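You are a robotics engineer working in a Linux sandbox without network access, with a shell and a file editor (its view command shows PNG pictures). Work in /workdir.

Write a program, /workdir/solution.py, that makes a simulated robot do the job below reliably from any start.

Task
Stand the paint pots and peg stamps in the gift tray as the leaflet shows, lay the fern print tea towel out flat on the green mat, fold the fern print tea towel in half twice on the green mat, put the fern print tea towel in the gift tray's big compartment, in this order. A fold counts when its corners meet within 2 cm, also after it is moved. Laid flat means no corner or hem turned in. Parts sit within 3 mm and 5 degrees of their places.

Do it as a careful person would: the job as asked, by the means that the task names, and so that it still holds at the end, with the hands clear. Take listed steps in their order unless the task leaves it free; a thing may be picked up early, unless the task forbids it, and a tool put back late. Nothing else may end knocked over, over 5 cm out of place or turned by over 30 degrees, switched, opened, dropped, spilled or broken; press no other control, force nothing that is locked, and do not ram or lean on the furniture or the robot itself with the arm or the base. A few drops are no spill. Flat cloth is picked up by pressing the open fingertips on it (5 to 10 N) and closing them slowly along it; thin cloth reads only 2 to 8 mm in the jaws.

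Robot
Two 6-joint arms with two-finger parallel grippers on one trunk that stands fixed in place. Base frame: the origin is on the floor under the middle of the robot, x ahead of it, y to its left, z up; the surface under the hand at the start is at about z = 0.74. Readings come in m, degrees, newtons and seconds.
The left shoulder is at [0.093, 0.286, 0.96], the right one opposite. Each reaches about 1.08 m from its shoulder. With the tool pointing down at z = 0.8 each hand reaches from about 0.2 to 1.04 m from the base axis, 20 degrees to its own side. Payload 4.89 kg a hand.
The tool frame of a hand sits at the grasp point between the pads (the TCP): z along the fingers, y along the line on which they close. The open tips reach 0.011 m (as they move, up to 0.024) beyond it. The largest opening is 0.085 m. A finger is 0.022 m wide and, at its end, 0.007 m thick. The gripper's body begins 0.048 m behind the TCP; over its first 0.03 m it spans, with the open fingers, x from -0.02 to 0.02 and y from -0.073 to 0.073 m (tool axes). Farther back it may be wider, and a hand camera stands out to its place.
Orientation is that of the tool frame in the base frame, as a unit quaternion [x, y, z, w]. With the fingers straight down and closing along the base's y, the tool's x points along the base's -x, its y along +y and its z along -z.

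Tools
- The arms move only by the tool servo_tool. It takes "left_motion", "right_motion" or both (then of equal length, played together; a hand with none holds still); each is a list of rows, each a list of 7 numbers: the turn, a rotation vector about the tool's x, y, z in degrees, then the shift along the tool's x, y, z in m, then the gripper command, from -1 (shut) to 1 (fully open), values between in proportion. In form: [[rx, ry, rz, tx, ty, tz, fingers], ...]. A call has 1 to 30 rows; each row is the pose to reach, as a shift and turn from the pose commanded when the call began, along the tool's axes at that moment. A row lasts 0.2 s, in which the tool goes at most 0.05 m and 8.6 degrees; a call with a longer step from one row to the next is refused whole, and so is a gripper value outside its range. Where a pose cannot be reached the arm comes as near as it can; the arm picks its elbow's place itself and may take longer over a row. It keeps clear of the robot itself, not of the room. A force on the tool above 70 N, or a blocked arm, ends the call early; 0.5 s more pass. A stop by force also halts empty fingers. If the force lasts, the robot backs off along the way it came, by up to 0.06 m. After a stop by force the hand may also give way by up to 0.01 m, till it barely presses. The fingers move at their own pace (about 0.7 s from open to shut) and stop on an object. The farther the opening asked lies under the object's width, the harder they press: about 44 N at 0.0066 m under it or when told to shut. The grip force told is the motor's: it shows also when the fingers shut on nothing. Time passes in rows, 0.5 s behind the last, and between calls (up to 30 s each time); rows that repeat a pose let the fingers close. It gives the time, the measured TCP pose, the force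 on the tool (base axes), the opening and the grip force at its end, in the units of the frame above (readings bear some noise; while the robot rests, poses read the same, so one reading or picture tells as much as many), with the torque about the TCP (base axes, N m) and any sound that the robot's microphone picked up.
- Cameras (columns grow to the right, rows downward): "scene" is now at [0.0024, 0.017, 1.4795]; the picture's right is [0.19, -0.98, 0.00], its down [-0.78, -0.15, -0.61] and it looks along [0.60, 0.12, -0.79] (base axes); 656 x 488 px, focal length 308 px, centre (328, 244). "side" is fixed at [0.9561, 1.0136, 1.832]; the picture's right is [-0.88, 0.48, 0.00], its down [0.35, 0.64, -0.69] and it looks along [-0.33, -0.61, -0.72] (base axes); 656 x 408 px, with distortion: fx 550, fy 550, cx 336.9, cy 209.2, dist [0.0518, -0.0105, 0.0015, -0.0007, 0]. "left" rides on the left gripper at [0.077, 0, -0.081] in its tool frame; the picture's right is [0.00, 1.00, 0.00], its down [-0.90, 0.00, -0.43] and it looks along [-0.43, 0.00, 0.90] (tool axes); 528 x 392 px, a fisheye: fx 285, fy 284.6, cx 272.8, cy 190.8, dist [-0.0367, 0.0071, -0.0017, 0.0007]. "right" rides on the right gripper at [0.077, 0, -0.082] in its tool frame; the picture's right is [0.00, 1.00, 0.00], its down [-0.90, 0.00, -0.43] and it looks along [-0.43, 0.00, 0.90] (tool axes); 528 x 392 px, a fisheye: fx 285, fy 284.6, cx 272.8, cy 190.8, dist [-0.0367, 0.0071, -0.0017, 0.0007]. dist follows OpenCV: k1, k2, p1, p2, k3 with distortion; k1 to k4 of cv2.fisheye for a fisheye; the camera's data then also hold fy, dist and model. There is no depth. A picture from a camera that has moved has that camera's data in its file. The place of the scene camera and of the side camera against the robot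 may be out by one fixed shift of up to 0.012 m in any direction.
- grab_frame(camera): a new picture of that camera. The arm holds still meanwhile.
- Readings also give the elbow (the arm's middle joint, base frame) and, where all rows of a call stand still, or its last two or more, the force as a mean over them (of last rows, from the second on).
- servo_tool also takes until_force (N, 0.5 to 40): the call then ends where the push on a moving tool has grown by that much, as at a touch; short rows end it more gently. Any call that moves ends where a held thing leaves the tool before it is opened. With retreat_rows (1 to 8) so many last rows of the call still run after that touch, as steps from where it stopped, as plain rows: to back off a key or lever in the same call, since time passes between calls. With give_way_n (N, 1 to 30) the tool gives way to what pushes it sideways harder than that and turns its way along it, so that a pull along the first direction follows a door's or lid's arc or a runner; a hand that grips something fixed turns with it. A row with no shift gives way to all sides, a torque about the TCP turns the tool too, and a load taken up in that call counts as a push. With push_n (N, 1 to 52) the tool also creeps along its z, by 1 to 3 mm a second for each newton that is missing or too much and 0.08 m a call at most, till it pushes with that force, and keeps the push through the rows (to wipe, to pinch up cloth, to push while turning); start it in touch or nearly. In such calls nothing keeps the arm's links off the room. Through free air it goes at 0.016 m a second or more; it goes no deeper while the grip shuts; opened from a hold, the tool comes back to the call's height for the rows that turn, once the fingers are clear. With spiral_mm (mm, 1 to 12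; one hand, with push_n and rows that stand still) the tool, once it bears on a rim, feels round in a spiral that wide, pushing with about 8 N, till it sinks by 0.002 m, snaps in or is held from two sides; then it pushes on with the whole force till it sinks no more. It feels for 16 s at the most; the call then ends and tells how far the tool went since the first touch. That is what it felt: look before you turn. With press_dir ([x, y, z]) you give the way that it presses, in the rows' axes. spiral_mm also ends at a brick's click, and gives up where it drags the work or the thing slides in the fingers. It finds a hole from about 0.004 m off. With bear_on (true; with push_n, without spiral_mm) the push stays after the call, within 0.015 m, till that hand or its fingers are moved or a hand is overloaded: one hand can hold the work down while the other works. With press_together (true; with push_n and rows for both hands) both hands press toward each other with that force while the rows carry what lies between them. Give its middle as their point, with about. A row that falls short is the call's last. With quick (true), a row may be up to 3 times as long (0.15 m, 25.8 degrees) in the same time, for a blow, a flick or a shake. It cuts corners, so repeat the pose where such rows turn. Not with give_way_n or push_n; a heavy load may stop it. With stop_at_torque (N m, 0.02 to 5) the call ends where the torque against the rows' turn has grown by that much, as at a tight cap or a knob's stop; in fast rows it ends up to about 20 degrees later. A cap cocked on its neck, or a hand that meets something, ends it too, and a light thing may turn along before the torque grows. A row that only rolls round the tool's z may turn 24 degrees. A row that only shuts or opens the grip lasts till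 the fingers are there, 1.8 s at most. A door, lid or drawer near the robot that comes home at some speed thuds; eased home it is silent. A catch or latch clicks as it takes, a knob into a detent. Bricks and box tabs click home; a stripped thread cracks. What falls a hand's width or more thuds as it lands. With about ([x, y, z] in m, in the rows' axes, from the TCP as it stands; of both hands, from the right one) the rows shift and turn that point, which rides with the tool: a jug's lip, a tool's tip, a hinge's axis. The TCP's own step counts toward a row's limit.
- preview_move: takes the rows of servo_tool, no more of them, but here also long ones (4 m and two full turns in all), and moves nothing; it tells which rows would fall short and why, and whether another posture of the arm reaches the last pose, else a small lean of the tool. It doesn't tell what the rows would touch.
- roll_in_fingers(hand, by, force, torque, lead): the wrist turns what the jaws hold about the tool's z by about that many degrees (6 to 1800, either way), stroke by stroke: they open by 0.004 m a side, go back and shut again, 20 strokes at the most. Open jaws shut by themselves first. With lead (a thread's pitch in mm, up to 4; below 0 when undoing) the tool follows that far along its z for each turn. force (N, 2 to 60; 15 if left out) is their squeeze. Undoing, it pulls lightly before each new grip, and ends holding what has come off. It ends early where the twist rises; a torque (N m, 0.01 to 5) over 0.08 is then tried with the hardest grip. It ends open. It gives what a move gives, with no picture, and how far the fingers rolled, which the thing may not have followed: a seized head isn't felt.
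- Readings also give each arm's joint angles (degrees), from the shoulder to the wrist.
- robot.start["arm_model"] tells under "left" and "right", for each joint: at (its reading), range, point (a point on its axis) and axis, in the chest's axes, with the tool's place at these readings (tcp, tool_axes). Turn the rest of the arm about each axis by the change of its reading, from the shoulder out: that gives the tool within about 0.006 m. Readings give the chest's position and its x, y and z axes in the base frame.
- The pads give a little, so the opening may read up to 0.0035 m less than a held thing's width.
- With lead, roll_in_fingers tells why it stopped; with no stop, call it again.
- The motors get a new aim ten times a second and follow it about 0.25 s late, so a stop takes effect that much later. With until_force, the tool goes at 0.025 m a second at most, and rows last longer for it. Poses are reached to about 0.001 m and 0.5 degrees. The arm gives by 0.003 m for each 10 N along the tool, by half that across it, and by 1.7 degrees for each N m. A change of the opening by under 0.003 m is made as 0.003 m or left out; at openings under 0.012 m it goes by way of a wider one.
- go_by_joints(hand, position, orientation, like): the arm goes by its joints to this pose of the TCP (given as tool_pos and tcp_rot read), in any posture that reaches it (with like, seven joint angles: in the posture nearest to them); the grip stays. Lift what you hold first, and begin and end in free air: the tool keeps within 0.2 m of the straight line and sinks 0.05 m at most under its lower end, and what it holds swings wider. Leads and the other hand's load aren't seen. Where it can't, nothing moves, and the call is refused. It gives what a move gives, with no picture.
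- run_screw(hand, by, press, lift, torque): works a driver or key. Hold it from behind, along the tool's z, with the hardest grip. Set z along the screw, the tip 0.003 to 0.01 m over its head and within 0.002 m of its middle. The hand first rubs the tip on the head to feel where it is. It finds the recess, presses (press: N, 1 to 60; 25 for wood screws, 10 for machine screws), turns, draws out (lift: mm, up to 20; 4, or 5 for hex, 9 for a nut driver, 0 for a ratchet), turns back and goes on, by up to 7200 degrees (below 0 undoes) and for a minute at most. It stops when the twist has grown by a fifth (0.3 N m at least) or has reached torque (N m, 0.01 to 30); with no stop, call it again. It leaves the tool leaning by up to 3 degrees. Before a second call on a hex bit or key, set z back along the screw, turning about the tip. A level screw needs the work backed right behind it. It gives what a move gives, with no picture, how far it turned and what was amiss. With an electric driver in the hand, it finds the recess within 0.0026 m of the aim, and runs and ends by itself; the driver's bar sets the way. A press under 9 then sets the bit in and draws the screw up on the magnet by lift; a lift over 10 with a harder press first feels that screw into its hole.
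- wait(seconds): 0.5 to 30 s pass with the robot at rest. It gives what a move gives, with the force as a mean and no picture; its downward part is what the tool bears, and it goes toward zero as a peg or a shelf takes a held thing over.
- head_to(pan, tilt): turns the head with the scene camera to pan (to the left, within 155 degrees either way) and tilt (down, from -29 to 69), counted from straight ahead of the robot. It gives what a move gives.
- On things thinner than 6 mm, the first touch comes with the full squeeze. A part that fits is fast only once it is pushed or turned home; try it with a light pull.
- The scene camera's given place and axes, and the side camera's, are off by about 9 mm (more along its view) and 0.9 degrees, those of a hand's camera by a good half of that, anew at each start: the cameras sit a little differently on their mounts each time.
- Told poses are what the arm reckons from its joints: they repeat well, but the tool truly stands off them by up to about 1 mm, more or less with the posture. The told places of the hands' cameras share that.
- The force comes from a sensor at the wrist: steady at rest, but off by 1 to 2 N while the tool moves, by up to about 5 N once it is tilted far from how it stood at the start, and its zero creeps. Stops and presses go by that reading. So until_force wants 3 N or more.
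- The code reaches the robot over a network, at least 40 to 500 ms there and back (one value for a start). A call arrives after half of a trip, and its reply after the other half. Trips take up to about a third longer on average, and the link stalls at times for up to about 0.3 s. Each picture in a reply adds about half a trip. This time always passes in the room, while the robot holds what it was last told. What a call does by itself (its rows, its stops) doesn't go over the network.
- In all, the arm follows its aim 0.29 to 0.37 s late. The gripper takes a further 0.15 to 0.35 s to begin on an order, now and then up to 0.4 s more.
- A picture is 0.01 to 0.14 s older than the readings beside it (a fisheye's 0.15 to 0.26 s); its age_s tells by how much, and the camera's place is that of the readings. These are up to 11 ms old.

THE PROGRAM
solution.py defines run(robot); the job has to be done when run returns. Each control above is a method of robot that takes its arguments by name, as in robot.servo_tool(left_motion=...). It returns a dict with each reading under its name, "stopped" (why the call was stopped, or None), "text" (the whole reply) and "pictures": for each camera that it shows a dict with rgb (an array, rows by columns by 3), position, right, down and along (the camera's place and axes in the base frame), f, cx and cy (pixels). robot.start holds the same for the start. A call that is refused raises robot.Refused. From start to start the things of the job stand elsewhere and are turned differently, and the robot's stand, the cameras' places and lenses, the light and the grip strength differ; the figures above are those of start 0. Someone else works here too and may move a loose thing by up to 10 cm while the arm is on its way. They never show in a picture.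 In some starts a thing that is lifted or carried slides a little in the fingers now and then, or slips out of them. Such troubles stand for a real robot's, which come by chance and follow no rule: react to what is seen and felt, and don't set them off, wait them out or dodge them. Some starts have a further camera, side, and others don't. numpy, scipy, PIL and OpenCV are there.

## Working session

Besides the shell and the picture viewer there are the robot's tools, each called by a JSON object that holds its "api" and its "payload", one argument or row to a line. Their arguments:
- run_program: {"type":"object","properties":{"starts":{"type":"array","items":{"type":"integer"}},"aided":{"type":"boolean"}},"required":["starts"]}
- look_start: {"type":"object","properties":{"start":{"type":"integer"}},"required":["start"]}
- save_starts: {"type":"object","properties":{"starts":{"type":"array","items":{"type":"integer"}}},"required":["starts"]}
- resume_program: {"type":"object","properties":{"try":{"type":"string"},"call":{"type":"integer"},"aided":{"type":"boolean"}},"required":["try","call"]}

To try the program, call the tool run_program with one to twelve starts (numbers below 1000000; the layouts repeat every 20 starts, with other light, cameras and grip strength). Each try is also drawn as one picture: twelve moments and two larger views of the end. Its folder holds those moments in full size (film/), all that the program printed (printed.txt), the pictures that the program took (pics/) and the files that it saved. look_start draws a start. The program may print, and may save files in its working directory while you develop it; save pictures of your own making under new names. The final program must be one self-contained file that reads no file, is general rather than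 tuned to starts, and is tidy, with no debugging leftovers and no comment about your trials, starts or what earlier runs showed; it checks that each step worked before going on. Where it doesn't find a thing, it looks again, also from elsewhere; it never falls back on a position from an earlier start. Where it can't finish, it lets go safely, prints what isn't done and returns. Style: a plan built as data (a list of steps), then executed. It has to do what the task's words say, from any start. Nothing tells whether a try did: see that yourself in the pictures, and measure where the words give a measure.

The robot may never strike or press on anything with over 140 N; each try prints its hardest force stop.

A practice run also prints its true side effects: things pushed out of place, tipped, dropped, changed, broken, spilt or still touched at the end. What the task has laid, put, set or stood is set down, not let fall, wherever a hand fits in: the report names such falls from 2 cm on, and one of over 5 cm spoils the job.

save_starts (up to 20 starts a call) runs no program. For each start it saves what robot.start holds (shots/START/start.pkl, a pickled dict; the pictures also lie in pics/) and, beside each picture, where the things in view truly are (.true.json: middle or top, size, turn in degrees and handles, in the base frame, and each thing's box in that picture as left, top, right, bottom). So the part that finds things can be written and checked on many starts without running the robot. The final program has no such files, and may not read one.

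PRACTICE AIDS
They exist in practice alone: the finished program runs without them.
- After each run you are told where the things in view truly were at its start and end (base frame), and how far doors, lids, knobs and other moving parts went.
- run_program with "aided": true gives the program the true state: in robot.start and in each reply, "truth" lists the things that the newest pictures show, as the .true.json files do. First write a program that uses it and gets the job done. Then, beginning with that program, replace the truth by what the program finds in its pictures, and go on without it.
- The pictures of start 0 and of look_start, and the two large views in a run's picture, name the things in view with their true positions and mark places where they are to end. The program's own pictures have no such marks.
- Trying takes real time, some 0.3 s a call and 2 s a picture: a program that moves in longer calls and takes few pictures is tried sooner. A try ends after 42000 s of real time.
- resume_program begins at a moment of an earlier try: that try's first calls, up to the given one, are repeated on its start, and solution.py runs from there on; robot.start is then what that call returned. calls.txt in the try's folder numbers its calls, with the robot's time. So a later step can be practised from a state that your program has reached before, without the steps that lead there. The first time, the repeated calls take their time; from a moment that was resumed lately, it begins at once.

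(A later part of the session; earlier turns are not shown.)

```bash
cd /workdir && cat src/a_head.py src/b_camera.py src/c_rig.py
```

```text
"""Packs the gift set: stands the pots and stamps in the tray, then spreads, folds and adds the towel.

Lengths are in metres and angles in degrees, in the robot's base frame.
"""
import functools

import cv2
import numpy as np
from scipy import ndimage
from scipy.optimize import least_squares
from scipy.sparse import coo_matrix, csgraph
from scipy.spatial.transform import Rotation

HANDS = ("left", "right")
UP = np.array([0.0, 0.0, 1.0])
TABLE = 0.74  # height of the table top
WIDE = 0.085  # the largest opening


class Trouble(Exception):
    """A step didn't work out."""


# ---------------------------------------------------------------- geometry

def turn(axis, degrees):
    return Rotation.from_euler(axis, degrees, degrees=True).as_matrix()


def tool(yaw=0.0, pitch=0.0, roll=0.0):
    """Tool axes: fingers down and camera toward the robot at zero; pitch swings the tips away from the camera."""
    return turn("z", yaw) @ turn("y", -pitch) @ turn("x", roll) @ np.diag([-1.0, 1.0, -1.0])


def yaw_of(axes):
    return float(np.degrees(np.arctan2(-axes[0, 1], axes[1, 1])))


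def swivel(axes):
    """The yaw that the tool has once it is swung upright about the base's y."""
    return yaw_of(turn("y", np.degrees(np.arctan2(axes[0, 2], -axes[2, 2]))) @ axes)


def between(first, last, share):
    """Tool axes part of the way from first to last, turning by way of zero yaw, where the wrist has room."""
    yaws = yaw_of(first), yaw_of(last)
    lean, last_lean = turn("z", -yaws[0]) @ first, turn("z", -yaws[1]) @ last
    change = Rotation.from_matrix(lean.T @ last_lean).as_rotvec()
    return turn("z", yaws[0] + share * (yaws[1] - yaws[0])) @ lean @ Rotation.from_rotvec(share * change).as_matrix()


def unit(v):
    v = np.asarray(v, float)
    return v / max(np.linalg.norm(v), 1e-12)


def heading(v):
    return float(np.degrees(np.arctan2(v[1], v[0])))


def direction(degrees):
    return np.array([np.cos(np.radians(degrees)), np.sin(np.radians(degrees))])


def left_of(v):
    return np.array([-v[1], v[0]])


def wrap(degrees, period=360.0):
    return (degrees + period / 2) % period - period / 2


def at(xy, z):
    xy = np.asarray(xy, float)[..., :2]
    return np.concatenate([xy, np.broadcast_to(z, xy.shape[:-1])[..., None]], -1)


def distance(a, b):
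    return float(np.linalg.norm(np.asarray(a) - np.asarray(b)))


def tip_reach(width):
    """How far the fingertips stand beyond the TCP at an opening."""
    return float(np.interp(width, [0.02, 0.03, 0.04, 0.06, WIDE], [0.0235, 0.023, 0.0218, 0.018, 0.0101]))


# ---------------------------------------------------------------- pictures

class Picture:
    """A picture with its camera model; mount corrects the told place (shift, turn; camera axes)."""

    def __init__(self, data, mount=None, balance=None):
        self.rgb = np.ascontiguousarray(data["rgb"][..., :3], np.uint8)
        self.told = np.array(data["position"], float), np.array([data["right"], data["down"], data["along"]], float).T
        self.focal = np.array([data["f"], data.get("fy", data["f"])], float)
        self.centre = np.array([data["cx"], data["cy"]], float)
        self.fisheye = np.array(data["dist"], float) if data.get("model") == "fisheye" else None
        self.clear = np.ones(self.rgb.shape[:2], bool)
        self.balance = np.ones(3) if balance is None else balance
        self.remount(np.zeros(6) if mount is None else mount)

    def hide_gripper(self, tcp, axes, width):
        """Marks the pixels that the camera's own gripper covers."""
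        gap, tip = width / 2, tip_reach(width)
        blocks = [[(0.02, y, z) for y in (-0.014, 0.014) for z in (-0.048, -0.075)]]
        for side in (-1, 1):
            pad = [(x, side * y, z) for x in (-0.012, 0.012) for y, z in
                   ((gap - 0.001, tip + 0.001), (gap + 0.009, tip + 0.001), (gap - 0.001, tip - 0.04), (gap + 0.017, tip - 0.04))]
            link = [(x, side * y, z) for x in (-0.018, 0.018) for y, z in
                    ((gap + 0.002, tip - 0.04), (gap + 0.028, tip - 0.04), (0.008, -0.075), (0.07, -0.075))]
            blocks += [pad, link]
        hidden = np.zeros(self.clear.shape, np.uint8)
        for block in blocks:
            cv2.fillConvexPoly(hidden, cv2.convexHull(self.project(tcp + np.array(block) @ axes.T).astype(np.int32)), 1)
        rows, columns = np.indices(hidden.shape)
        self.clear = (cv2.dilate(hidden, np.ones((5, 5))) == 0) & (np.hypot(columns - self.centre[0], rows - self.centre[1]) < 295)

    def remount(self, mount):
        place, axes = self.told
        self.place = place + axes @ mount[:3]
        self.axes = axes @ Rotation.from_rotvec(mount[3:]).as_matrix()

    def bend(self, angle):
        k, square = self.fisheye, angle * angle
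        return 1 + square * (k[0] + square * (k[1] + square * (k[2] + square * k[3])))

    def project(self, points):
        local = (np.asarray(points, float) - self.place) @ self.axes
        if self.fisheye is None:
            scale = 1 / np.maximum(local[..., 2], 1e-6)
        else:
            radius = np.maximum(np.hypot(local[..., 0], local[..., 1]), 1e-9)
            angle = np.minimum(np.arctan2(radius, local[..., 2]), 1.5)
            scale = angle * self.bend(angle) / radius
        return local[..., :2] * scale[..., None] * self.focal + self.centre

    def rays(self, pixels):
        flat = (np.asarray(pixels, float) - self.centre) / self.focal
        depth = np.ones(flat.shape[:-1])
        if self.fisheye is not None:
            angle = radius = np.maximum(np.linalg.norm(flat, axis=-1), 1e-9)
            for _ in range(6):
                angle = radius / self.bend(angle)
            flat, depth = flat * (np.sin(angle) / radius)[..., None], np.cos(angle)
        return np.concatenate([flat, depth[..., None]], -1) @ self.axes.T

    def on_plane(self, pixels, z):
        """Where the pixels' rays meet the level plane at height z."""
        rays = self.rays(pixels)
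        return self.place[:2] + rays[..., :2] * ((z - self.place[2]) / np.minimum(rays[..., 2], -1e-3))[..., None]

    def sample(self, image, pixels):
        pixels = np.asarray(pixels, np.float32)
        grid = pixels.reshape(-1, pixels.shape[-2], 2)
        values = cv2.remap(image, grid[..., 0], grid[..., 1], cv2.INTER_LINEAR, borderValue=0)
        return values.reshape(pixels.shape[:-1] + image.shape[2:])


# ---------------------------------------------------------------- the robot

class Arm:
    """Kinematics of one arm, to tell beforehand which poses it reaches."""

    def __init__(self, model, chest):
        self.chest = np.array(chest, float)
        self.moving = [i for i, axis in enumerate(model["axis"]) if np.any(axis)]
        self.zero = np.array(model["at"], float)[self.moving]
        self.limits = np.array(model["range"], float)[self.moving]
        self.points = np.array(model["point"], float)[self.moving]
        self.axes = np.array([unit(model["axis"][i]) for i in self.moving])
        self.tcp = np.array(model["tcp"], float)
        self.tool_axes = Rotation.from_matrix(np.array(model["tool_axes"], float).T).as_matrix()

    def forward(self, angles):
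        turns = Rotation.from_rotvec(self.axes * (angles - self.zero)[:, None], degrees=True).as_matrix()
        axes, shift, joints, lines = np.eye(3), self.chest, [], []
        for point, axis, step in zip(self.points, self.axes, turns):
            joints.append(axes @ point + shift)
            lines.append(axes @ axis)
            axes = axes @ step
            shift = joints[-1] - axes @ point
        return axes @ self.tcp + shift, axes @ self.tool_axes, np.array(joints), np.array(lines)

    def solve(self, place, axes, seed):
        """Joint angles for a pose in the posture of seed, or None."""
        angles = np.array(seed, float)
        for _ in range(60):
            tcp, tool_axes, joints, lines = self.forward(angles)
            error = np.r_[place - tcp, 0.3 * Rotation.from_matrix(axes @ tool_axes.T).as_rotvec()]
            if np.linalg.norm(error) < 3e-4:
                return angles
            jacobian = np.r_[np.cross(lines, tcp - joints).T, 0.3 * lines.T]
            step = np.degrees(np.linalg.solve(jacobian.T @ jacobian + 1e-4 * np.eye(6), jacobian.T @ error))
            angles += step * min(1.0, 20 / np.abs(step).max())
        return None

    def room(self, angles):
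        """Degrees left before a joint's end, a stretched elbow or a straight wrist."""
        if angles is None:
            return -90.0
        ends = np.minimum(angles - self.limits[:, 0], self.limits[:, 1] - angles).min()
        return float(min(ends, angles[2] - 12, angles[4] - 15, 165 - angles[4]))


class Rig:
    """Moves the hands to poses in the base frame and takes pictures."""

    def __init__(self, robot):
        self.robot = robot
        self.reading = robot.start
        self.arms = {h: Arm(robot.start["arm_model"][h], robot.start["chest position"]) for h in HANDS}
        self.aim = {h: self.pose(h) for h in HANDS}
        self.opening = {h: WIDE for h in HANDS}
        self.mount = {h: np.zeros(6) for h in HANDS}
        self.balance = {h: np.ones(3) for h in HANDS}

    def pose(self, hand):
        return (np.array(self.reading[hand + "_tool_pos"], float),
                Rotation.from_quat(self.reading[hand + "_tcp_rot"]).as_matrix())

    def width(self, hand):
        return self.reading[hand + "_grip_width"]

    def force(self, hand):
        return np.array(self.reading[hand + "_wrist_force"], float)

    def joints(self, hand):
        return np.array(self.reading[hand + "_joint angles"], float)[self.arms[hand].moving]

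    def room(self, hand, place, axes):
        arm = self.arms[hand]
        return arm.room(arm.solve(np.asarray(place, float), axes, arm.zero))

    def picture(self, hand):
        picture = Picture(self.robot.grab_frame(camera=hand)["pictures"][hand], self.mount[hand], self.balance[hand])
        picture.hide_gripper(*self.pose(hand), self.width(hand))
        return picture

    def play(self, tracks, **options):
        """Sends each hand through its list of (place, axes, opening); gives why it stopped, or None."""
        length = max(len(track) for track in tracks.values())
        tracks = {h: track + track[-1:] * (length - len(track)) for h, track in tracks.items()}
        for first in range(0, length, 30):
            motions = {}
            for hand, track in tracks.items():
                origin, frame = self.aim[hand]
                motions[hand + "_motion"] = [
                    np.r_[Rotation.from_matrix(frame.T @ axes).as_rotvec(degrees=True), frame.T @ (place - origin),
                          np.clip(2 * opening / WIDE - 1, -1, 1)].tolist()
                    for place, axes, opening in track[first:first + 30]]
            self.reading = self.robot.servo_tool(**motions, **options)
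            stopped = self.reading["stopped"]
            for hand, track in tracks.items():
                place, axes, self.opening[hand] = track[first:first + 30][-1]
                if not stopped and "push_n" not in options and distance(self.pose(hand)[0], place) > 0.012:
                    stopped = "fell short"
            for hand, track in tracks.items():
                self.follow(hand, *track[first:first + 30][-1][:2], bool(stopped or "push_n" in options))
            if stopped:
                return stopped
        return None

    def follow(self, hand, place, axes, cut_short):
        """Keeps the record of the commanded pose, from which rows count, in line with the readings."""
        now, now_axes = self.pose(hand)
        twist = Rotation.from_matrix(axes.T @ now_axes).as_rotvec()
        twist_share = 1.0 if np.linalg.norm(twist) > np.radians(1.2) else 0.0 if cut_short else 0.25
        share = 1.0 if cut_short or distance(now, place) > 0.002 else 0.25
        self.aim[hand] = (place + share * (now - place), axes @ Rotation.from_rotvec(twist_share * twist).as_matrix())

    def track(self, hand, poses, step=0.045, rows=1):
        """Rows along straight legs through (place, axes, opening) poses; None keeps a value."""
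        (place, axes), opening, track = self.aim[hand], self.opening[hand], []
        for pose in poses:
            pose = tuple(pose) + (None,) * (3 - len(pose))
            goal = place if pose[0] is None else np.asarray(pose[0], float)
            goal_axes = axes if pose[1] is None else pose[1]
            opening = opening if pose[2] is None else pose[2]
            angle = 10 * Rotation.from_matrix(axes.T @ between(axes, goal_axes, 0.1)).magnitude()
            count = int(max(rows, np.ceil(distance(goal, place) / step), np.ceil(angle / 0.135)))
            track += [(place + (goal - place) * k / count, between(axes, goal_axes, k / count), opening)
                      for k in range(1, count + 1)]
            place, axes = goal, goal_axes
        return track

    def go(self, hand, *poses, step=0.045, rest=0, **options):
        """Moves one hand through the poses and rests for some rows."""
        track = self.track(hand, poses, step)
        return self.play({hand: track + track[-1:] * rest}, **options)

    def grip(self, hand, opening):
        return self.go(hand, (None, None, opening))

    def rise(self, hand, z, **options):
        place = self.aim[hand][0]
        return self.go(hand, (at(place, z),), **options) if place[2] < z - 0.001 else None

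    def move(self, step=0.045, rest=0, options=None, **goals):
        """Moves the hands together, each to a (place, axes, opening), and rests for some rows."""
        rows = max(len(self.track(h, [goal], step)) for h, goal in goals.items())
        tracks = {h: self.track(h, [goal], step, rows) for h, goal in goals.items()}
        return self.play({h: t + t[-1:] * rest for h, t in tracks.items()}, **(options or {}))
```

```bash
cd /workdir && cat src/i_towel.py src/j_cloth.py
```

```text
# ---------------------------------------------------------------- seeing the towel

LONG, SHORT = 0.434, 0.295  # the towel's sides
PACE = 0.002  # spacing of an outline's points


def towel_mask(picture, chart, mat):
    """Where a picture shows the towel on a chart of the table top, and where it shows anything at all."""
    colour = chart.view(picture, smooth(picture, 0.6), TABLE)
    seen = chart.view(picture, picture.clear.astype(np.float32), TABLE) > 0.99
    red, green, blue = np.moveaxis(colour, -1, 0)
    on_mat = (np.abs(mat.local(chart.points)) < mat.half - 0.003).all(-1)
    bare = is_mat(colour) & (blue < 0.885 * green)
    level = np.median(green[bare & on_mat & seen]) if (bare & on_mat & seen).any() else 80.0
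    white = (green > 0.95 * level) & (red > 0.88 * green) & (red < 1.14 * green) & (blue > 0.82 * green) & (blue < 1.08 * green)
    teal = (red < 0.9 * green) & (blue > 0.885 * green) & (green > 0.8 * level)
    brown = (red > 1.1 * green) & (red < 1.8 * green) & (blue + 0.36 * red > 1.21 * green) & (blue < 0.9 * green) & (green > 0.6 * level)
    cloth = np.where(on_mat, ~bare & (colour.max(-1) > 0.4 * level), white | teal | brown) & seen
    labels, count = ndimage.label(opened(closed(opened(cloth, 1), 1), 2))
    pieces = 1 + np.flatnonzero(ndimage.sum(white & on_mat, labels, 1 + np.arange(count)) * chart.cell ** 2 > 0.001)
    return ndimage.binary_fill_holes(np.isin(labels, pieces)), seen


def resample(ring):
    """A closed line with its points evenly spaced."""
    ring = np.r_[ring, ring[:1]]
    steps = np.r_[0, np.cumsum(np.linalg.norm(np.diff(ring[:, :2], axis=0), axis=1))]
    marks = np.linspace(0, steps[-1], int(steps[-1] / PACE), endpoint=False)
    return np.stack([np.interp(marks, steps, column) for column in ring.T], -1)


def fit_line(points):
    """Middle, direction (from the first point to the last) and scatter of the line through points."""
    middle = points.mean(0)
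    way = np.linalg.svd(points - middle, full_matrices=False)[2][0]
    way = way * np.sign(way @ (points[-1] - points[0]) + 1e-12)
    return middle, way, float(np.std((points - middle) @ left_of(way)))


def crossing(line, other):
    """Where two lines, each given by a point and a direction, meet."""
    return line[0] + line[1] * ((other[0] - line[0]) @ left_of(other[1])) / (line[1] @ left_of(other[1]))


def signed_depth(mask):
    """How many cells each cell lies inside a mask's edge; below zero outside."""
    depth = ndimage.distance_transform_edt(mask) - ndimage.distance_transform_edt(~mask)
    return depth - 0.5 * np.sign(depth)


class Corner:
    """A bend of the outline: its tip, the ways along both edges, and how unlike a bare corner of the towel it is."""

    def __init__(self, outline, index):
        self.index = index
        arcs = [outline.arc(index + way * 4, index + way * 20) for way in (1, -1)]
        (first, ahead, scatter), (second, behind, other_scatter) = (fit_line(arc[:, :2]) for arc in arcs)
        self.edges = {1: ahead, -1: behind}
        self.angle = (heading(behind) - heading(ahead)) % 360
        self.inward = direction(heading(ahead) + self.angle / 2)
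        self.tip = outline.points[index]
        if 25 < self.angle < 155:
            self.tip = crossing((first, ahead), (second, behind))
        self.height = max(float(np.mean(arc[:, 2])) for arc in arcs)
        self.flaw = (abs(self.angle - 90) / 15 + max(self.height - 0.003, 0) / 0.008 + max(scatter, other_scatter) / 0.002
                     + max(distance(self.tip, outline.points[index]) - 0.004, 0) / 0.005)


class Outline:
    """The towel's outline from above, anticlockwise, with the height of the edge from its shift between views."""

    def __init__(self, pictures, mat):
        chart = self.chart = Chart(mat.centre, mat.half + [0.028, 0.07], 0.0012)
        masks, seen = (np.array(layers) for layers in zip(*(towel_mask(p, chart, mat) for p in pictures)))
        self.mask = ndimage.binary_fill_holes(largest(2 * masks.sum(0) >= np.maximum(seen.sum(0), 1)))
        if self.mask.sum() * chart.cell ** 2 < 0.004:
            raise Trouble("the towel isn't to be seen")
        ring = max(cv2.findContours(self.mask.astype(np.uint8), cv2.RETR_EXTERNAL, cv2.CHAIN_APPROX_NONE)[0], key=len)[::-1, 0]
        ring = resample(ndimage.gaussian_filter1d(chart.point(ring), 1.5, axis=0, mode="wrap"))
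        tangents = np.roll(ring, -2, 0) - np.roll(ring, 2, 0)
        normals = tangents[:, ::-1] * [1, -1] / np.maximum(np.linalg.norm(tangents, axis=1, keepdims=True), 1e-9)
        cells = chart.index(ring)[:, ::-1].T
        shifts, slopes, weights = [], [], []
        for picture, mask, clear in zip(pictures, masks, seen):
            shifts.append(ndimage.map_coordinates(signed_depth(mask), cells, order=1, mode="nearest") * chart.cell)
            slopes.append(((ring - picture.place[:2]) * normals).sum(1) / (picture.place[2] - TABLE))
            margin = chart.lookup(ndimage.distance_transform_edt(clear), ring) * chart.cell
            weights.append(margin > np.abs(shifts[-1]) + 0.004)
        shifts, slopes, weights = np.array(shifts), np.array(slopes), np.array(weights) + 1e-6
        shift, slope = (np.average(values, axis=0, weights=weights) for values in (shifts, slopes))
        moments = [ndimage.gaussian_filter1d((weights * (slopes - slope) * values).sum(0), 2, mode="wrap")
                   for values in (shifts - shift, slopes - slope)]
        heights = np.clip(moments[0] / (moments[1] + 0.003), 0, 0.06)
        ring = resample(np.c_[ring + normals * (shift - heights * slope)[:, None], heights])
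        self.points, self.heights = ring[:, :2], ring[:, 2]
        self.area = cv2.contourArea(self.points.astype(np.float32))
        self.centre = chart.points[self.mask].mean(0)
        self.corners = self.find_corners()

    def arc(self, first, last):
        """The points from one index to another, with their heights."""
        indices = np.arange(first, last, 1 if last > first else -1) % len(self.points)
        return np.c_[self.points[indices], self.heights[indices]]

    def find_corners(self):
        """The convex bends, the most corner-like first."""
        ahead, behind = (np.roll(self.points, way, 0) - self.points for way in (-8, 8))
        bend = ahead[:, 0] * behind[:, 1] - ahead[:, 1] * behind[:, 0]
        angles = np.degrees(np.arctan2(bend, (ahead * behind).sum(1))) % 360
        peaks = np.flatnonzero((angles == ndimage.minimum_filter1d(angles, 13, mode="wrap")) & (angles < 150))
        return sorted((Corner(self, index) for index in peaks), key=lambda corner: corner.flaw)

    def frame(self):
        """The four points, anticlockwise, where the lines along the sides of a roughly rectangular outline meet."""
        box = cv2.boxPoints(cv2.minAreaRect(self.points.astype(np.float32))).astype(float)
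        box = sorted(box, key=lambda point: heading(point - box.mean(0)))
        lines = []
        for first, last in zip(box, np.roll(box, -1, 0)):
            along, inward = ((self.points - first) @ way for way in (unit(last - first), left_of(unit(last - first))))
            side = self.points[(np.abs(along / distance(first, last) - 0.5) < 0.42) & (inward < 0.04)]
            lines.append(fit_line(side if len(side) > 10 else np.array([first, last])))
        return np.array([crossing(lines[k - 1], lines[k]) for k in range(4)])

    def corner_near(self, point):
        return min(self.corners, key=lambda corner: distance(corner.tip, point))

    def shift(self, picture, spot, mat):
        """How far the outline around a spot is off in a closer picture; None if it doesn't fit there."""
        chart = Chart(spot, 0.2, 0.001)
        mask, seen = towel_mask(picture, chart, mat)
        points = picture.on_plane(picture.project(at(self.points, TABLE + self.heights)), TABLE)
        margin = ndimage.distance_transform_edt(np.pad(seen, 1))[1:-1, 1:-1] * chart.cell
        points = points[chart.lookup(margin, points) > 0.012]
        if len(points) < 20 or not mask.any():
            return None
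        weights = np.exp(-np.linalg.norm(points - spot, axis=1) / 0.06)
        depths = signed_depth(mask) * chart.cell

        def gaps(shift):
            return ndimage.map_coordinates(depths, chart.index(points + shift)[:, ::-1].T, order=1, mode="nearest")

        shift = least_squares(lambda s: np.r_[weights * gaps(s), 0.1 * s], np.zeros(2), x_scale=0.01, loss="soft_l1", f_scale=0.001).x
        return shift if np.average(np.abs(gaps(shift)), weights=weights) < 0.008 and np.linalg.norm(shift) < 0.015 else None
# ---------------------------------------------------------------- handling cloth

SPAN = 0.04  # the opening from which the fingers gather cloth
PRESS = 7.0  # newtons, with which they bear on it
INSET = 0.011  # from a hem to the middle of the fingertips
BRINK = 0.001  # from a corner to the inner face of the finger that is set on it
CAMERA = np.array([0.077, 0.0, -0.081])  # in the tool's frame
REST = TABLE + tip_reach(0.0) + 0.008  # the TCP's height with held cloth just on the mat


class Grip:
    """A pinch: the fingers meet at spot, both moving or only the one that goes along; inward is into the cloth."""

    def __init__(self, spot, along, inward, centred=False, yaw=0.0):
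        self.spot, self.along, self.inward, self.centred, self.yaw = np.array(spot), unit(along), unit(inward), centred, yaw

    @classmethod
    def at_corner(cls, corner, way):
        along = corner.edges[way]
        inward = way * left_of(along)
        return cls(corner.tip + (SPAN + BRINK) * along + INSET * inward, along, inward)

    @property
    def start(self):
        """Where the middle between the open fingers is."""
        return self.spot - self.along * SPAN / 2 * (not self.centred)


class Cloth:
    """Looks at the towel, pinches it, lifts it and lays it down."""

    def __init__(self, bench):
        self.bench, self.rig = bench, bench.rig
        self.held = set()
        self.outline = None

    def look(self):
        """The towel's outline, from three places above the mat."""
        rig, mat, pictures = self.rig, self.bench.mat, []
        hand = "right" if "left" in self.held else "left"
        if not self.held:
            self.bench.park(OTHER[hand])
        rig.rise(hand, CRUISE)
        for ahead, aside in ((0.04, 0.18), (-0.18, 0.1), (0.0, -0.02 if self.held else -0.06)):
            for back in np.arange(0, 0.2, 0.02):
                axes = tool(0, np.degrees(np.arctan2(back - ahead, 0.4)) - 12)
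                place = at(mat.point([ahead - back, SIDE[hand] * aside]), TABLE + 0.4) - axes @ CAMERA
                if rig.room(hand, place, axes) > 6:
                    break
            rig.go(hand, (place, axes, WIDE), rest=1)
            pictures.append(rig.picture(hand))
        self.outline = Outline(pictures, mat)
        return self.outline

    def stance(self, hand, grip):
        """Tool axes for a pinch, as upright and as near the grip's yaw as the arm allows; None if out of reach."""
        yaw = grip.yaw + wrap(heading(grip.along) + 90 - grip.yaw, 180)
        for pitch in (0, 8, -8, 16, -16, 24, -24):
            for axes in (tool(yaw, pitch), tool(wrap(yaw + 180), pitch)):
                if abs(yaw_of(axes)) < 135 and all(self.rig.room(hand, self.touching(spot, axes, 0.0) + lift * UP, axes) > 4
                                                   for spot, lift in ((grip.start, 0.09), (grip.spot, 0.0))):
                    return axes
        return None

    def aloft(self, hand, tips, yaw):
        """The pose with the fingertips at a place, reaching forward aslant no more than the arm needs."""
        for lean in range(0, 61, 6):
            axes = turn("y", -lean) @ tool(yaw)
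            place = tips - tip_reach(0.0) * axes[:, 2]
            if self.rig.room(hand, place, axes) > 12:
                break
        return place, axes

    def tips(self, hand):
        place, axes = self.rig.aim[hand]
        return place + tip_reach(0.0) * axes[:, 2]

    def touching(self, spot, axes, opening):
        """Where the TCP is with the fingertips on the table at a spot."""
        return at(spot, TABLE + 0.011 * abs(axes[2, 0])) - tip_reach(opening) * axes[:, 2]

    def approach(self, hand, grip):
        """Brings the open fingers over a grip, and corrects the grip by a close look."""
        rig, axes = self.rig, self.stance(hand, grip)
        if axes is None or rig.go(hand, (self.touching(grip.start, axes, SPAN) + 0.09 * UP, axes, SPAN), rest=1):
            raise Trouble("a hand doesn't get to the towel")
        shift = self.outline.shift(rig.picture(hand), grip.start, self.bench.mat)
        if shift is None:
            raise Trouble("the towel isn't where it was")
        grip.spot = grip.spot + shift

    def pinch(self, grips):
        """Presses the open fingertips of one hand or both on the cloth and closes them along it."""
        rig = self.rig
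        for hand in sorted(grips):
            self.approach(hand, grips[hand])
        places = {h: self.touching(grip.start, rig.aim[h][1], SPAN) for h, grip in grips.items()}
        if rig.move(**{h: (place + 0.02 * UP,) for h, place in places.items()}):
            raise Trouble("a hand doesn't get to the towel")
        rig.move(step=0.005, options={"until_force": 5}, **{h: (place + 0.003 * UP,) for h, place in places.items()})
        rig.move(rest=1, options={"push_n": PRESS}, **{h: (None,) for h in grips})
        tracks = {}
        for hand, grip in grips.items():
            poses = []
            for share in (0.25, 0.5, 0.75, 1.0):
                poses += [(None, None, SPAN * (1 - share))]
                poses += [(rig.aim[hand][0] + at(share * (grip.spot - grip.start), 0.0),)] * (not grip.centred)
            tracks[hand] = rig.track(hand, poses)
        rig.play(tracks, push_n=PRESS)
        self.held |= set(grips)
        self.check(None)

    def check(self, stopped):
        """Makes sure that a move went through with the cloth still in the fingers."""
        if any(self.rig.width(hand) < 0.0008 for hand in self.held):
            raise Trouble("the towel isn't in the fingers")
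        if stopped:
            raise Trouble("a hand didn't get there with the towel")

    def release(self, *hands, opening=SPAN):
        """Opens the fingers and lifts them off."""
        rig = self.rig
        rig.move(rest=1, **{h: (None, None, opening) for h in hands})
        clear = {h: (rig.aim[h][0] - 0.07 * rig.aim[h][1][:, 2],) for h in hands}
        if rig.move(step=0.025, **clear):
            rig.move(step=0.025, **clear)
        self.held -= set(hands)

    def smooth_out(self):
        """Lets go of a taut hem: the outer fingers slide along the mat and draw the pinched ridges flat."""
        rig = self.rig
        spots = {h: self.tips(h)[:2] for h in HANDS}
        tracks = {}
        for hand in HANDS:
            axes, outward = rig.aim[hand][1], unit(spots[hand] - spots[OTHER[hand]])
            poses = [(self.touching(spots[hand], axes, 0.0) + lift * UP,) for lift in (0.008, 0.001, 0.001)]
            for opening in np.linspace(0, SPAN, 5)[1:]:
                poses += [(self.touching(spots[hand] + outward * opening / 2, axes, opening) + 0.001 * UP,), (None, None, opening)]
            tracks[hand] = rig.track(hand, poses)
        rig.play(tracks)
        self.release(*HANDS)

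    def trail(self, hand, inward):
        """Lets the towel hang from one hand, and draws it out along the mat toward that hand's side."""
        rig, mat, side = self.rig, self.bench.mat, SIDE[hand]
        self.bench.park(OTHER[hand])
        yaw = wrap(yaw_of(rig.aim[hand][1]) - 90 * side - heading(inward))
        yaw = yaw if abs(yaw) < 120 else wrap(yaw + 180)
        ahead = min(0.0, 0.72 - mat.centre[0])
        top, *way_down = (self.aloft(hand, at(mat.point([ahead, aside * side]), TABLE + height), yaw)
                          for aside, height in ((-0.15, 0.535), (-0.12, 0.49), (0.05, 0.32), (0.25, 0.12), (0.3, 0.09)))
        halfway = self.aloft(hand, at((self.tips(hand) + top[0]) / 2, TABLE + 0.33), (yaw + yaw_of(rig.aim[hand][1])) / 2)
        self.check(rig.go(hand, halfway, top, step=0.035, rest=4))
        self.check(rig.go(hand, *way_down, step=0.03))

    def middle(self):
        return (self.tips("left") + self.tips("right"))[:2] / 2

    def spread(self):
        return distance(self.tips("left")[:2], self.tips("right")[:2])

    def swing(self, middle, height, bearing=None, spread=None, step=0.03, rest=0):
        """Moves both hands like the ends of a bar, which points from the right one to the left at the bearing."""
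        ends = {h: self.tips(h) for h in HANDS}
        bar, centre = (ends["left"] - ends["right"])[:2], (ends["left"] + ends["right"]) / 2
        change = 0.0 if bearing is None else wrap(bearing - heading(bar))
        growth = 0.0 if spread is None else spread - self.spread()
        goal = at(middle, TABLE + height)

        def tips(hand, share):
            half = direction(heading(bar) + share * change) * (np.linalg.norm(bar) + share * growth) / 2
            return centre + share * (goal - centre) + at(SIDE[hand] * half, (1 - share) * (ends[hand][2] - centre[2]))

        first = {h: self.rig.aim[h][1] for h in HANDS}
        last = {h: self.aloft(h, tips(h, 1.0), np.clip(swivel(first[h]) + change, -130, 130))[1] for h in HANDS}
        turning = max(10 * Rotation.from_matrix(first[h].T @ between(first[h], last[h], 0.1)).magnitude() for h in HANDS)
        longest = max(distance(tips(h, 0.0), tips(h, 0.1)) for h in HANDS) * 10
        rows = int(max(longest / step, turning / 0.12)) + 1
        tracks = {h: [] for h in HANDS}
        for hand in HANDS:
            for share in np.r_[np.linspace(0, 1, rows + 1)[1:], [1.0] * rest]:
                axes = between(first[hand], last[hand], share)
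                tracks[hand].append((tips(hand, share) - tip_reach(0.0) * axes[:, 2], axes, 0.0))
        self.check(self.rig.play(tracks))

    def stretch(self, longest):
        """Draws the hands apart till the cloth between them is taut, or they are that far apart."""
        rig = self.rig
        way, slack = unit(self.tips("left") - self.tips("right")), longest - self.spread()
        if slack > 0.004 and rig.move(step=0.0025, options={"until_force": 3.5},
                                      **{h: (rig.aim[h][0] + SIDE[h] * way * slack / 2,) for h in HANDS}):
            rig.move(**{h: (rig.aim[h][0] - SIDE[h] * way * 0.002,) for h in HANDS})
        self.check(None)

    def hoist(self):
        """Hangs the towel between both hands, taut, over the middle of the mat."""
        mat = self.bench.mat
        near = mat.point([min(0.0, 0.72 - mat.centre[0]), 0.0])
        self.swing((self.middle() + near) / 2, 0.17, spread=self.spread() - 0.015)
        self.swing(near, 0.38, mat.yaw + 90, rest=2)
        self.stretch(np.hypot(LONG, SHORT) - 0.02)

    def lay(self, way, depth, end, lead):
        """Lays down what hangs that deep; the hands go that way to end, and drag its lower edge by lead."""
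        for back, height, step, rest in ((depth + lead, depth + 0.03, 0.03, 3), (depth + lead - 0.02, depth - 0.02, 0.015, 0),
                                         (depth - 0.01, depth - 0.04, 0.02, 0), (0.0, 0.022, 0.02, 1)):
            self.swing(end - back * way, height, step=step, rest=rest)

    def lay_out(self, away):
        """Lays the hanging towel on the mat, going away from the robot (1) over the table's edge, or toward it (-1)."""
        mat = self.bench.mat
        self.lay(away * direction(mat.yaw), SHORT - 2 * INSET, mat.point([away * (SHORT / 2 - INSET) - 0.012, 0.0]),
                 0.13 if away > 0 else 0.065)

    def put_down(self):
        """Lowers what the hands still hold onto the mat and lets go."""
        rig, mat = self.rig, self.bench.mat
        for hand in [h for h in self.held if rig.width(h) < 0.0008]:
            self.release(hand)
        if len(self.held) == 1:
            hand = next(iter(self.held))
            self.bench.park(OTHER[hand])
            spot, yaw = mat.point(np.clip(mat.local(self.tips(hand)), [-0.08, -0.12], [0.03, 0.12])), swivel(rig.aim[hand][1])
            rig.go(hand, *(self.aloft(hand, at(spot, z), yaw) for z in (self.tips(hand)[2], TABLE + 0.04)), step=0.03)
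        elif self.held:
            rig.move(step=0.03, **{h: (rig.aim[h][0] + (TABLE + 0.04 - self.tips(h)[2]) * UP,) for h in HANDS})
        if self.held:
            self.release(*self.held)
```

```bash
cd /workdir && cat src/k_spread.py src/l_fold.py src/z_dev.py src/z_dev2.py exp/t4.py dev/mkres.py
```

```text
# ---------------------------------------------------------------- spreading the towel

class Spreader:
    """Goes hand over hand from corner to corner, till it lays the towel out by the two ends of a long hem."""

    def __init__(self, cloth):
        self.cloth, self.mat = cloth, cloth.bench.mat
        self.chance = np.random.default_rng(0)
        self.last_hem = 0

    def is_whole(self, points):
        """Whether four points span the whole towel, on the mat."""
        sides = np.sort(np.linalg.norm(points - np.roll(points, 1, 0), axis=1))
        return (sides > np.array([SHORT, SHORT, LONG, LONG]) - 0.013).all() and (np.abs(self.mat.local(points)) < self.mat.half).all()

    def is_flat(self, outline):
        """Whether no hem or corner is turned in."""
        corners = [outline.corner_near(point) for point in outline.frame()]
        return (outline.area > 0.96 * LONG * SHORT and max(c.flaw for c in corners) < 1.6
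                and self.is_whole(outline.frame()) and self.is_whole(np.array([c.tip for c in corners])))

    def grip_at(self, outline, corner, toward):
        """A pinch at a corner, if it can be along the edge that runs most nearly toward a point; and how nearly."""
        chord = unit(toward - corner.tip)
        way = max((1, -1), key=lambda w: corner.edges[w] @ chord)
        for grip in (Grip.at_corner(corner, way), Grip.at_corner(corner, -way)):
            if corner.flaw < 4 and outline.chart.lookup(outline.mask, grip.spot - 0.004 * grip.inward):
                return grip, grip.along @ chord
        return Grip(corner.tip + 0.034 * corner.inward, left_of(corner.inward), corner.inward, centred=True), 0.0

    def doubt(self, corner):
        """The cost of relying on a corner; chance keeps a choice that fails from being made again and again."""
        return min(corner.flaw, 4) + self.chance.uniform(0, 0.4)

    def hems(self, outline):
        """Yields (cost, pinches by hand, True) for the long hems of a towel that is nearly open."""
        frame = outline.frame()
        for first, last in zip(frame, np.roll(frame, -1, 0)):
            along, ends = unit(last - first), [outline.corner_near(first), outline.corner_near(last)]
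            if distance(first, last) > LONG - 0.08 and all(distance(c.tip, end) < 0.04 for c, end in zip(ends, (first, last))):
                grips = [Grip(end + way * (SPAN + BRINK) * along + INSET * left_of(along), way * along, left_of(along))
                         for way, end in ((1, first), (-1, last))]
                grips = [grip if corner.flaw > 1.5 else self.grip_at(outline, corner, grip.spot)[0] for grip, corner in zip(grips, ends)]
                trusted = np.sign(along[1]) == self.last_hem and not self.is_whole(frame)
                yield sum(map(self.doubt, ends)) - 10 - 2 * trusted, dict(zip(HANDS, grips[::1 if along[1] < 0 else -1])), True

    def openings(self, outline):
        """Yields (cost, pinches by hand, whether they are a long hem's ends) with both hands free."""
        if outline.area > 0.78 * LONG * SHORT:
            yield from self.hems(outline)
        for corner in outline.corners:
            grip = self.grip_at(outline, corner, outline.centre)[0]
            for hand in HANDS:
                across = SIDE[hand] * self.mat.local(grip.spot)[1] < 0
                yield 4 + self.doubt(corner) - 8 * distance(corner.tip, outline.centre) + across, {hand: grip}, False

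    def sequels(self, outline, holder):
        """Yields the like for the free hand, while the other one holds on."""
        anchor = self.cloth.tips(holder)
        for corner in outline.corners:
            grip, aligned = self.grip_at(outline, corner, anchor[:2])
            length = distance(at(corner.tip, TABLE), anchor)
            by_hem = aligned > 0.92 and abs(length - LONG + 0.045) < 0.05 and corner.flaw < 3.5 and anchor[2] < TABLE + 0.05
            if distance(grip.spot, anchor[:2]) > 0.2 and SIDE[holder] * (anchor[1] - grip.spot[1]) > 0.1:
                yield self.doubt(corner) - 3 * by_hem - 14 * min(length, LONG + 0.03), {OTHER[holder]: grip}, by_hem

    def advance(self):
        """Looks, and takes the next step; tells whether the towel lies flat."""
        cloth = self.cloth
        holder, outline = next(iter(cloth.held), None), cloth.look()
        if holder is None and self.is_flat(outline):
            return True
        options = sorted(self.sequels(outline, holder) if holder else self.openings(outline), key=lambda option: option[0])
        for _, grips, by_hem in options:
            spots = {h: grips[h].spot if h in grips else cloth.tips(h)[:2] for h in HANDS}
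            for grip in grips.values():
                grip.yaw = wrap(heading(spots["left"] - spots["right"]) - 90) if holder or by_hem else 0.0
            if all(cloth.stance(hand, grip) is not None for hand, grip in grips.items()):
                self.take(grips, by_hem, spots["left"] - spots["right"])
                return False
        raise Trouble("no corner of the towel is within reach")

    def take(self, grips, by_hem, bar):
        """Makes the pinches, and lays the towel as suits them; the new grip is kept, unless the towel should be flat."""
        cloth, (keeper, grip) = self.cloth, list(grips.items())[-1]
        if len(grips) + len(cloth.held) == 1:
            cloth.bench.park(OTHER[keeper])
            cloth.pinch(grips)
            return cloth.trail(keeper, grip.inward + grip.along * (not grip.centred))
        cloth.pinch(grips)
        cloth.hoist()
        away = 1 if left_of(bar) @ grip.inward > 0 else -1
        if cloth.spread() < 0.28:
            cloth.release(OTHER[keeper])
            return cloth.trail(keeper, [0, -SIDE[keeper]])
        if by_hem and cloth.spread() < LONG - 0.03:
            cloth.lay_out(away)
            self.last_hem = away
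            return cloth.smooth_out()
        # Hung by a diagonal it comes down in two flaps; this way round, the one with the keeper's long hem lies on top.
        cloth.lay_out(-away)
        return cloth.release(OTHER[keeper])

    def spread(self):
        for _ in range(SPREAD_STEPS):
            try:
                if self.advance():
                    return
            except Trouble as trouble:
                print(f"{trouble}; looking again")
                self.cloth.put_down()
        raise Trouble("the towel doesn't lie flat")
# ---------------------------------------------------------------- folding the towel

RIDGE = 0.018  # how much of either half of a fold is in the jaws


class Folder:
    """Folds by pinching up both ends of the middle line, lifting, and laying the hanging halves down together."""

    def __init__(self, cloth):
        self.cloth, self.rig, self.mat = cloth, cloth.rig, cloth.bench.mat

    def crease(self, way):
        """The ends of the middle line that lies most nearly along a way, first the one behind; and the length across."""
        frame = self.cloth.outline.frame()
        middles = (frame + np.roll(frame, -1, 0)) / 2
        k = max(range(4), key=lambda n: unit(middles[n - 2] - middles[n]) @ way)
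        return middles[k], middles[k - 2], distance(middles[k - 1], middles[k - 3])

    def halve(self, grips, across, way, end, lead):
        cloth = self.cloth
        cloth.pinch(grips)
        depth, spread = across / 2 - RIDGE, cloth.spread()
        cloth.swing(cloth.middle(), depth + 0.03)
        cloth.stretch(spread + 0.015)
        cloth.lay(way, depth, end, lead)
        cloth.swing(end + 0.004 * way, 0.008, step=0.01)
        cloth.release(*HANDS, opening=0.024)

    def first(self):
        """Brings the short hems together."""
        mat = self.mat
        near, far, across = self.crease(direction(mat.yaw))
        along = unit(far - near)
        ends = [Grip(end + way * (INSET + 0.003) * along, left_of(along), way * along, centred=True) for way, end in ((1, near), (-1, far))]
        hand = max(HANDS, key=lambda h: -distance(far, self.rig.arms[h].points[0][:2]))
        way = SIDE[hand] * left_of(along)
        end = mat.point([-0.012, 0.0]) + 0.18 * way
        self.halve({hand: ends[1], OTHER[hand]: ends[0]}, across, way, end, 0.06)

    def second(self):
        """Brings the long hems together."""
        mat = self.mat
        right, left, across = self.crease(direction(mat.yaw + 90))
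        along = unit(left - right)
        grips = {hand: Grip(end - SIDE[hand] * (INSET + 0.003) * along, left_of(along), -SIDE[hand] * along, True, -90.0 * SIDE[hand])
                 for hand, end in (("left", left), ("right", right))}
        self.halve(grips, across, left_of(along), mat.point([-0.1, 0.04]), 0.06)
# ======== development hooks
import json as _json, time as _time, pickle as _pickle
np.set_printoptions(precision=1, suppress=True, linewidth=200)
_log = open('log.txt', 'w')
TRUTH = {}
_state = dict(n=0, calls=0, t0=_time.time())
def log(*a):
    print(f"[{_state.get('t', 0):6.1f} c{_state['calls']}]", *a, file=_log, flush=True)
class Spy:
    def __init__(self, robot):
        self._r = robot; self.start = robot.start; self.Refused = robot.Refused; self.note(robot.start)
    def note(self, rep):
        tr = rep.get('truth') or []
        for t in (tr['things'] if isinstance(tr, dict) else tr): TRUTH[t['name']] = t
        if 't' in rep: _state['t'] = rep['t']
    def __getattr__(self, name):
        f = getattr(self._r, name)
        def call(**k):
            rep = f(**k); _state['calls'] += 1; self.note(rep); self.last = rep
            if rep.get('stopped') or 'spiral_mm' in k or 'ound' in rep.get('text', ''):
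                hands = [h for h in HANDS if h + '_motion' in k]
                log('   stop:', str(rep.get('stopped')).split('; the commanded')[0].replace('the force on the tool changed by as much as was asked', 'touch')[:300], [l for l in rep['text'].split('\n') if 'ound' in l or 'spiral' in l or 'felt' in l][:2] if not rep.get('stopped') else '',
                    *[(np.round(rep[h + '_tool_pos'], 4).tolist(), rep[h + '_wrist_force'], rep[h + '_grip_width']) for h in hands])
            return rep
        return call
_picture = Rig.picture
def _spy_picture(self, hand):
    p = _picture(self, hand); d = self.robot.last['pictures'][hand]
    _state['n'] += 1; name = f"p{_state['n']:03d}_{hand}"; p.name = name
    cv2.imwrite(name + '.png', p.rgb[..., ::-1])
    j = {k: (v.tolist() if hasattr(v, 'tolist') else v) for k, v in d.items() if k != 'rgb'}
    j.update(tcp=self.pose(hand)[0].tolist(), tcp_axes=self.pose(hand)[1].tolist(), width=self.width(hand), mount=self.mount[hand].tolist(), balance=self.balance[hand].tolist(), truth=TRUTH)
    _json.dump(j, open(name + '.json', 'w')); log('   pic', name)
    return p
Rig.picture = _spy_picture
def true_of(name):
    for n, t in TRUTH.items():
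        if n.split()[0] == name.split()[0] and n.split()[-1] == name.split()[-1]: return t
def show(v):
    if isinstance(v, Part):
        t = true_of(v.name); e = f" err {(v.centre - t['centre']) * 1000} tilt {t['tilt']}" if t else ''
        return f"<{v.name} {'L%d' % heading(v.axis) if v.lying else 'S' if v.axis[2] > 0 else 'UPSIDE'} {np.round(v.centre * 1000)}{e}>"
    if isinstance(v, Picture): return getattr(v, 'name', 'pic')
    if isinstance(v, np.ndarray): return str(v * 1000) if v.ndim == 1 and v.size < 7 else f'arr{v.shape}'
    if isinstance(v, (list, tuple)): return '(' + ', '.join(show(x) for x in v[:8]) + ')'
    if isinstance(v, float): return f'{v:.4g}'
    return str(v)[:100] if isinstance(v, (str, int, bool, np.bool_, type(None), dict)) else type(v).__name__
def trace(cls, *names):
    for n in names:
        def wrapper(self, *a, _f=getattr(cls, n), _n=n, **k):
            log(_n, show(a))
            try: r = _f(self, *a, **k)
            except Trouble as e: log(_n, 'TROUBLE', e); raise
            if r is not None: log('  ', _n, '->', show(r))
            return r
        setattr(cls, n, wrapper)
def draw_outline(o, pictures, name, marks=()):
    ims = [o.chart.view(p, p.rgb, TABLE) for p in pictures]
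    im = np.ascontiguousarray(ims[0][..., ::-1]).copy()
    clear = o.chart.view(pictures[0], pictures[0].clear.astype(np.float32), TABLE) > 0.99
    for p, i in list(zip(pictures, ims))[1:]:
        c = o.chart.view(p, p.clear.astype(np.float32), TABLE) > 0.99
        im[c & ~clear] = i[..., ::-1][c & ~clear]; clear |= c
    im = np.ascontiguousarray(im.transpose(1, 0, 2)[::-1, ::-1]); H, W = im.shape[:2]
    def px(p):
        c = o.chart.index(p); return int(round(W - 1 - c[1])), int(round(H - 1 - c[0]))
    for p, h in zip(o.points, o.heights):
        cv2.circle(im, px(p), 1, (255, 0, 0) if h < 0.004 else (0, 255, 255) if h < 0.008 else (0, 128, 255) if h < 0.015 else (0, 0, 255), -1)
    for c in o.corners:
        if c.flaw < 5:
            cv2.circle(im, px(c.tip), 3, (255, 0, 255), -1)
            cv2.putText(im, f'{c.flaw:.1f}', px(c.tip - 0.012 * c.inward), 0, 0.5, (255, 255, 255), 1, cv2.LINE_AA)
    t = TRUTH.get('fern print tea towel')
    for k, c in enumerate(t['own_corners'] if t else []):
        cv2.drawMarker(im, px(np.array(c[:2])), (0, 0, 0), cv2.MARKER_TILTED_CROSS, 9, 1)
        cv2.putText(im, f"{'abcd'[k]}{(c[2] - .74) * 1000:.0f}", px(np.array(c[:2]) + [-0.012, 0]), 0, 0.45, (0, 0, 160), 1, cv2.LINE_AA)
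    for m in marks: cv2.drawMarker(im, px(m), (0, 0, 255), cv2.MARKER_CROSS, 12, 2)
    cv2.putText(im, f'area {o.area / LONG / SHORT:.2f}', (W - 110, 14), 0, 0.5, (0, 0, 0), 1, cv2.LINE_AA)
    cv2.imwrite(name, im)
def towel_truth():
    t = TRUTH.get('fern print tea towel')
    if not t: return ''
    C = np.array(t['own_corners'])
    return f"T {np.round(C * 1000).astype(int).tolist()} open {t['lies_open']} top {t['top_z']} sides {np.round(np.linalg.norm(C - np.roll(C, -1, 0), axis=1) * 1000).astype(int).tolist()}"
_outline_init = Outline.__init__
def _spy_outline(self, pictures, mat):
    _outline_init(self, pictures, mat); _state['o'] = _state.get('o', 0) + 1; _state['outline'] = self
    name = f"o{_state['o']:02d}"; draw_outline(self, pictures, name + '.png')
    _json.dump(dict(pics=[p.name for p in pictures], mat=[mat.centre.tolist(), mat.yaw, mat.half.tolist()]), open(name + '.json', 'w'))
    log(name, f'area {self.area / LONG / SHORT:.2f}', [round(c.flaw, 1) for c in self.corners[:4]], np.round(np.array(cv2.minAreaRect(self.points.astype(np.float32))[1]) * 1000), towel_truth())
Outline.__init__ = _spy_outline
trace(Cloth, 'trail', 'lay_out', 'smooth_out', 'put_down')
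_shift = Outline.shift
def _spy_shift(self, *a):
    r = _shift(self, *a); log('   shift', None if r is None else r * 1000); return r
Outline.shift = _spy_shift
def nearest_corner(rig, hand):
    t = TRUTH.get('fern print tea towel')
    if not t: return ''
    p, a = rig.pose(hand); C = (np.array(t['own_corners']) - p) @ a * 1000 - [0, 0, 23.5]; k = np.linalg.norm(C, axis=1).argmin()
    return f"{'abcd'[k]} {C[k].round().astype(int).tolist()}"
_pinch = Cloth.pinch
def _spy_pinch(self, grips):
    name = f"o{_state['o']:02d}.png"; im = cv2.imread(name); o = _state['outline']; H, W = im.shape[:2]
    def px(p):
        c = o.chart.index(p); return int(round(W - 1 - c[1])), int(round(H - 1 - c[0]))
    for hand, grip in grips.items():
        for s in (-1, 1):
            m = grip.start + s * (SPAN / 2 + 0.003) * grip.along
            cv2.line(im, px(m - 0.011 * left_of(grip.along)), px(m + 0.011 * left_of(grip.along)), (0, 160, 0) if hand == 'left' else (160, 0, 160), 3)
    cv2.imwrite(name, im); t = _state['t']
    try: _pinch(self, grips)
    finally:
        if TRUTH: self.rig.picture(sorted(grips)[0])
        for hand, grip in grips.items(): log('pinch', hand, grip.spot * 1000, 'yaw %.0f' % yaw_of(self.rig.aim[hand][1]), 'tilt %.0f' % np.degrees(np.arccos(min(1, -self.rig.aim[hand][1][2, 2]))), 'w', self.rig.width(hand), 'took %.0f' % (_state['t'] - t), nearest_corner(self.rig, hand))
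Cloth.pinch = _spy_pinch
_stretch = Cloth.stretch
def _spy_stretch(self, longest):
    d = distance(self.tips('left'), self.tips('right')); _stretch(self, longest)
    log('stretch %.3f -> %.3f of %.3f' % (d, distance(self.tips('left'), self.tips('right')), longest), [self.rig.width(h) for h in HANDS], [nearest_corner(self.rig, h) for h in HANDS] if TRUTH and snap(self.rig) is None else '')
Cloth.stretch = _spy_stretch
_check = Cloth.check
def _spy_check(self, stopped):
    try: _check(self, stopped)
    except Trouble as e: log('   CHECK', e, {h: (self.rig.width(h), (self.rig.pose(h)[0] * 1000).round().tolist()) for h in self.held}, str(stopped)[:80]); raise
Cloth.check = _spy_check
def guarded(f):
    def run(robot):
        import traceback
        try: f(robot)
        except Exception: log(traceback.format_exc()); print('CRASH', traceback.format_exc().strip().split('\n')[-1])
        print('t', _state.get('t'), 'real', round(_time.time() - _state['t0']))
    return run
def snap(rig, cam='scene', note=None):
    rgb = rig.robot.grab_frame(camera=cam)['pictures'][cam]['rgb']; _state['s'] = _state.get('s', 0) + 1
    cv2.imwrite(f"s{_state['s']:02d}.png", np.ascontiguousarray(rgb[..., ::-1]))
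    if note is not None: log(f"s{_state['s']:02d}", note, towel_truth())
def fold_truth():
    t = TRUTH.get('fern print tea towel')
    if not t: return ''
    C = np.array(t['own_corners']); d = lambda i, j: int(round(distance(C[i], C[j]) * 1000))
    return f"ab {d(0, 1)} cd {d(2, 3)} bc {d(1, 2)} da {d(3, 0)} ac {d(0, 2)} bd {d(1, 3)}"
SPREAD_STEPS = 9

@guarded
def run(robot):
    global BRINK
    bench = Bench(Spy(robot)); cloth = Cloth(bench)
    bench.get_bearings(); log('mat', bench.mat.centre * 1000, bench.mat.yaw, bench.mat.half * 1000)
    robot.head_to(pan=0, tilt=42); _state['calls'] += 1
    try:
        Spreader(cloth).spread(); print('flat')
        f = Folder(cloth)
        f.first(); cloth.look(); log('FOLD1', fold_truth(), cloth.outline.frame() * 1000); print(fold_truth())
        f.second(); cloth.look(); log('FOLD2', fold_truth(), cloth.outline.frame() * 1000); print(fold_truth())
    except Trouble as e: print(e)
# mkres.py run:call ... -> exp/res.py (what a resumed program needs)
import sys, json, pickle, glob, re, os
R={}
old='/workdir/exp/res.json'
if os.path.exists(old): R=json.load(open(old))
for a in sys.argv[1:]:
    run,call=a.split(':'); d='/workdir/runs/'+run
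    t=[l.split()[1] for l in open(d+'/calls.txt') if l.split()[0]==call][0]
    s=int(re.search(r'start(\d+)',run).group(1))
    st=pickle.load(open(f'/workdir/shots/{s%20}/start.pkl','rb'))
    o=json.load(open(sorted(glob.glob(d+'/o*.json'))[0]))
    m={h:json.load(open(sorted(glob.glob(d+f'/p*_{h}.json'))[-1])) for h in ('left','right')}
    R[t]=dict(name=a,mat=o['mat'],mount={h:m[h]['mount'] for h in m},balance={h:m[h]['balance'] for h in m},arm_model=st['arm_model'])
json.dump(R,open(old,'w'))
open('/workdir/exp/res.py','w').write('RES = '+repr(R)+'''
def resumed(robot):
    t = robot.start['t']; key = min(RES, key=lambda k: abs(float(k) - t)); R = RES[key]
    spy = Spy(robot); start = dict(robot.start)
    if 'left_tool_pos' not in start: start = dict(robot.wait(seconds=0.5))
    start['arm_model'] = R['arm_model']; spy.start = start
    bench = Bench(spy); rig = bench.rig; bench.mat = Mat(*R['mat'], TABLE); cloth = Cloth(bench)
    for h in HANDS:
        rig.mount[h] = np.array(R['mount'][h]); rig.balance[h] = np.array(R['balance'][h])
        if rig.width(h) < 0.02: cloth.held.add(h); rig.opening[h] = 0.0
        else: rig.opening[h] = rig.width(h)
    log('resumed', R['name'], t, cloth.held)
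    return R['name'], bench, rig, cloth
''')
print({k:v['name'] for k,v in R.items()})
```

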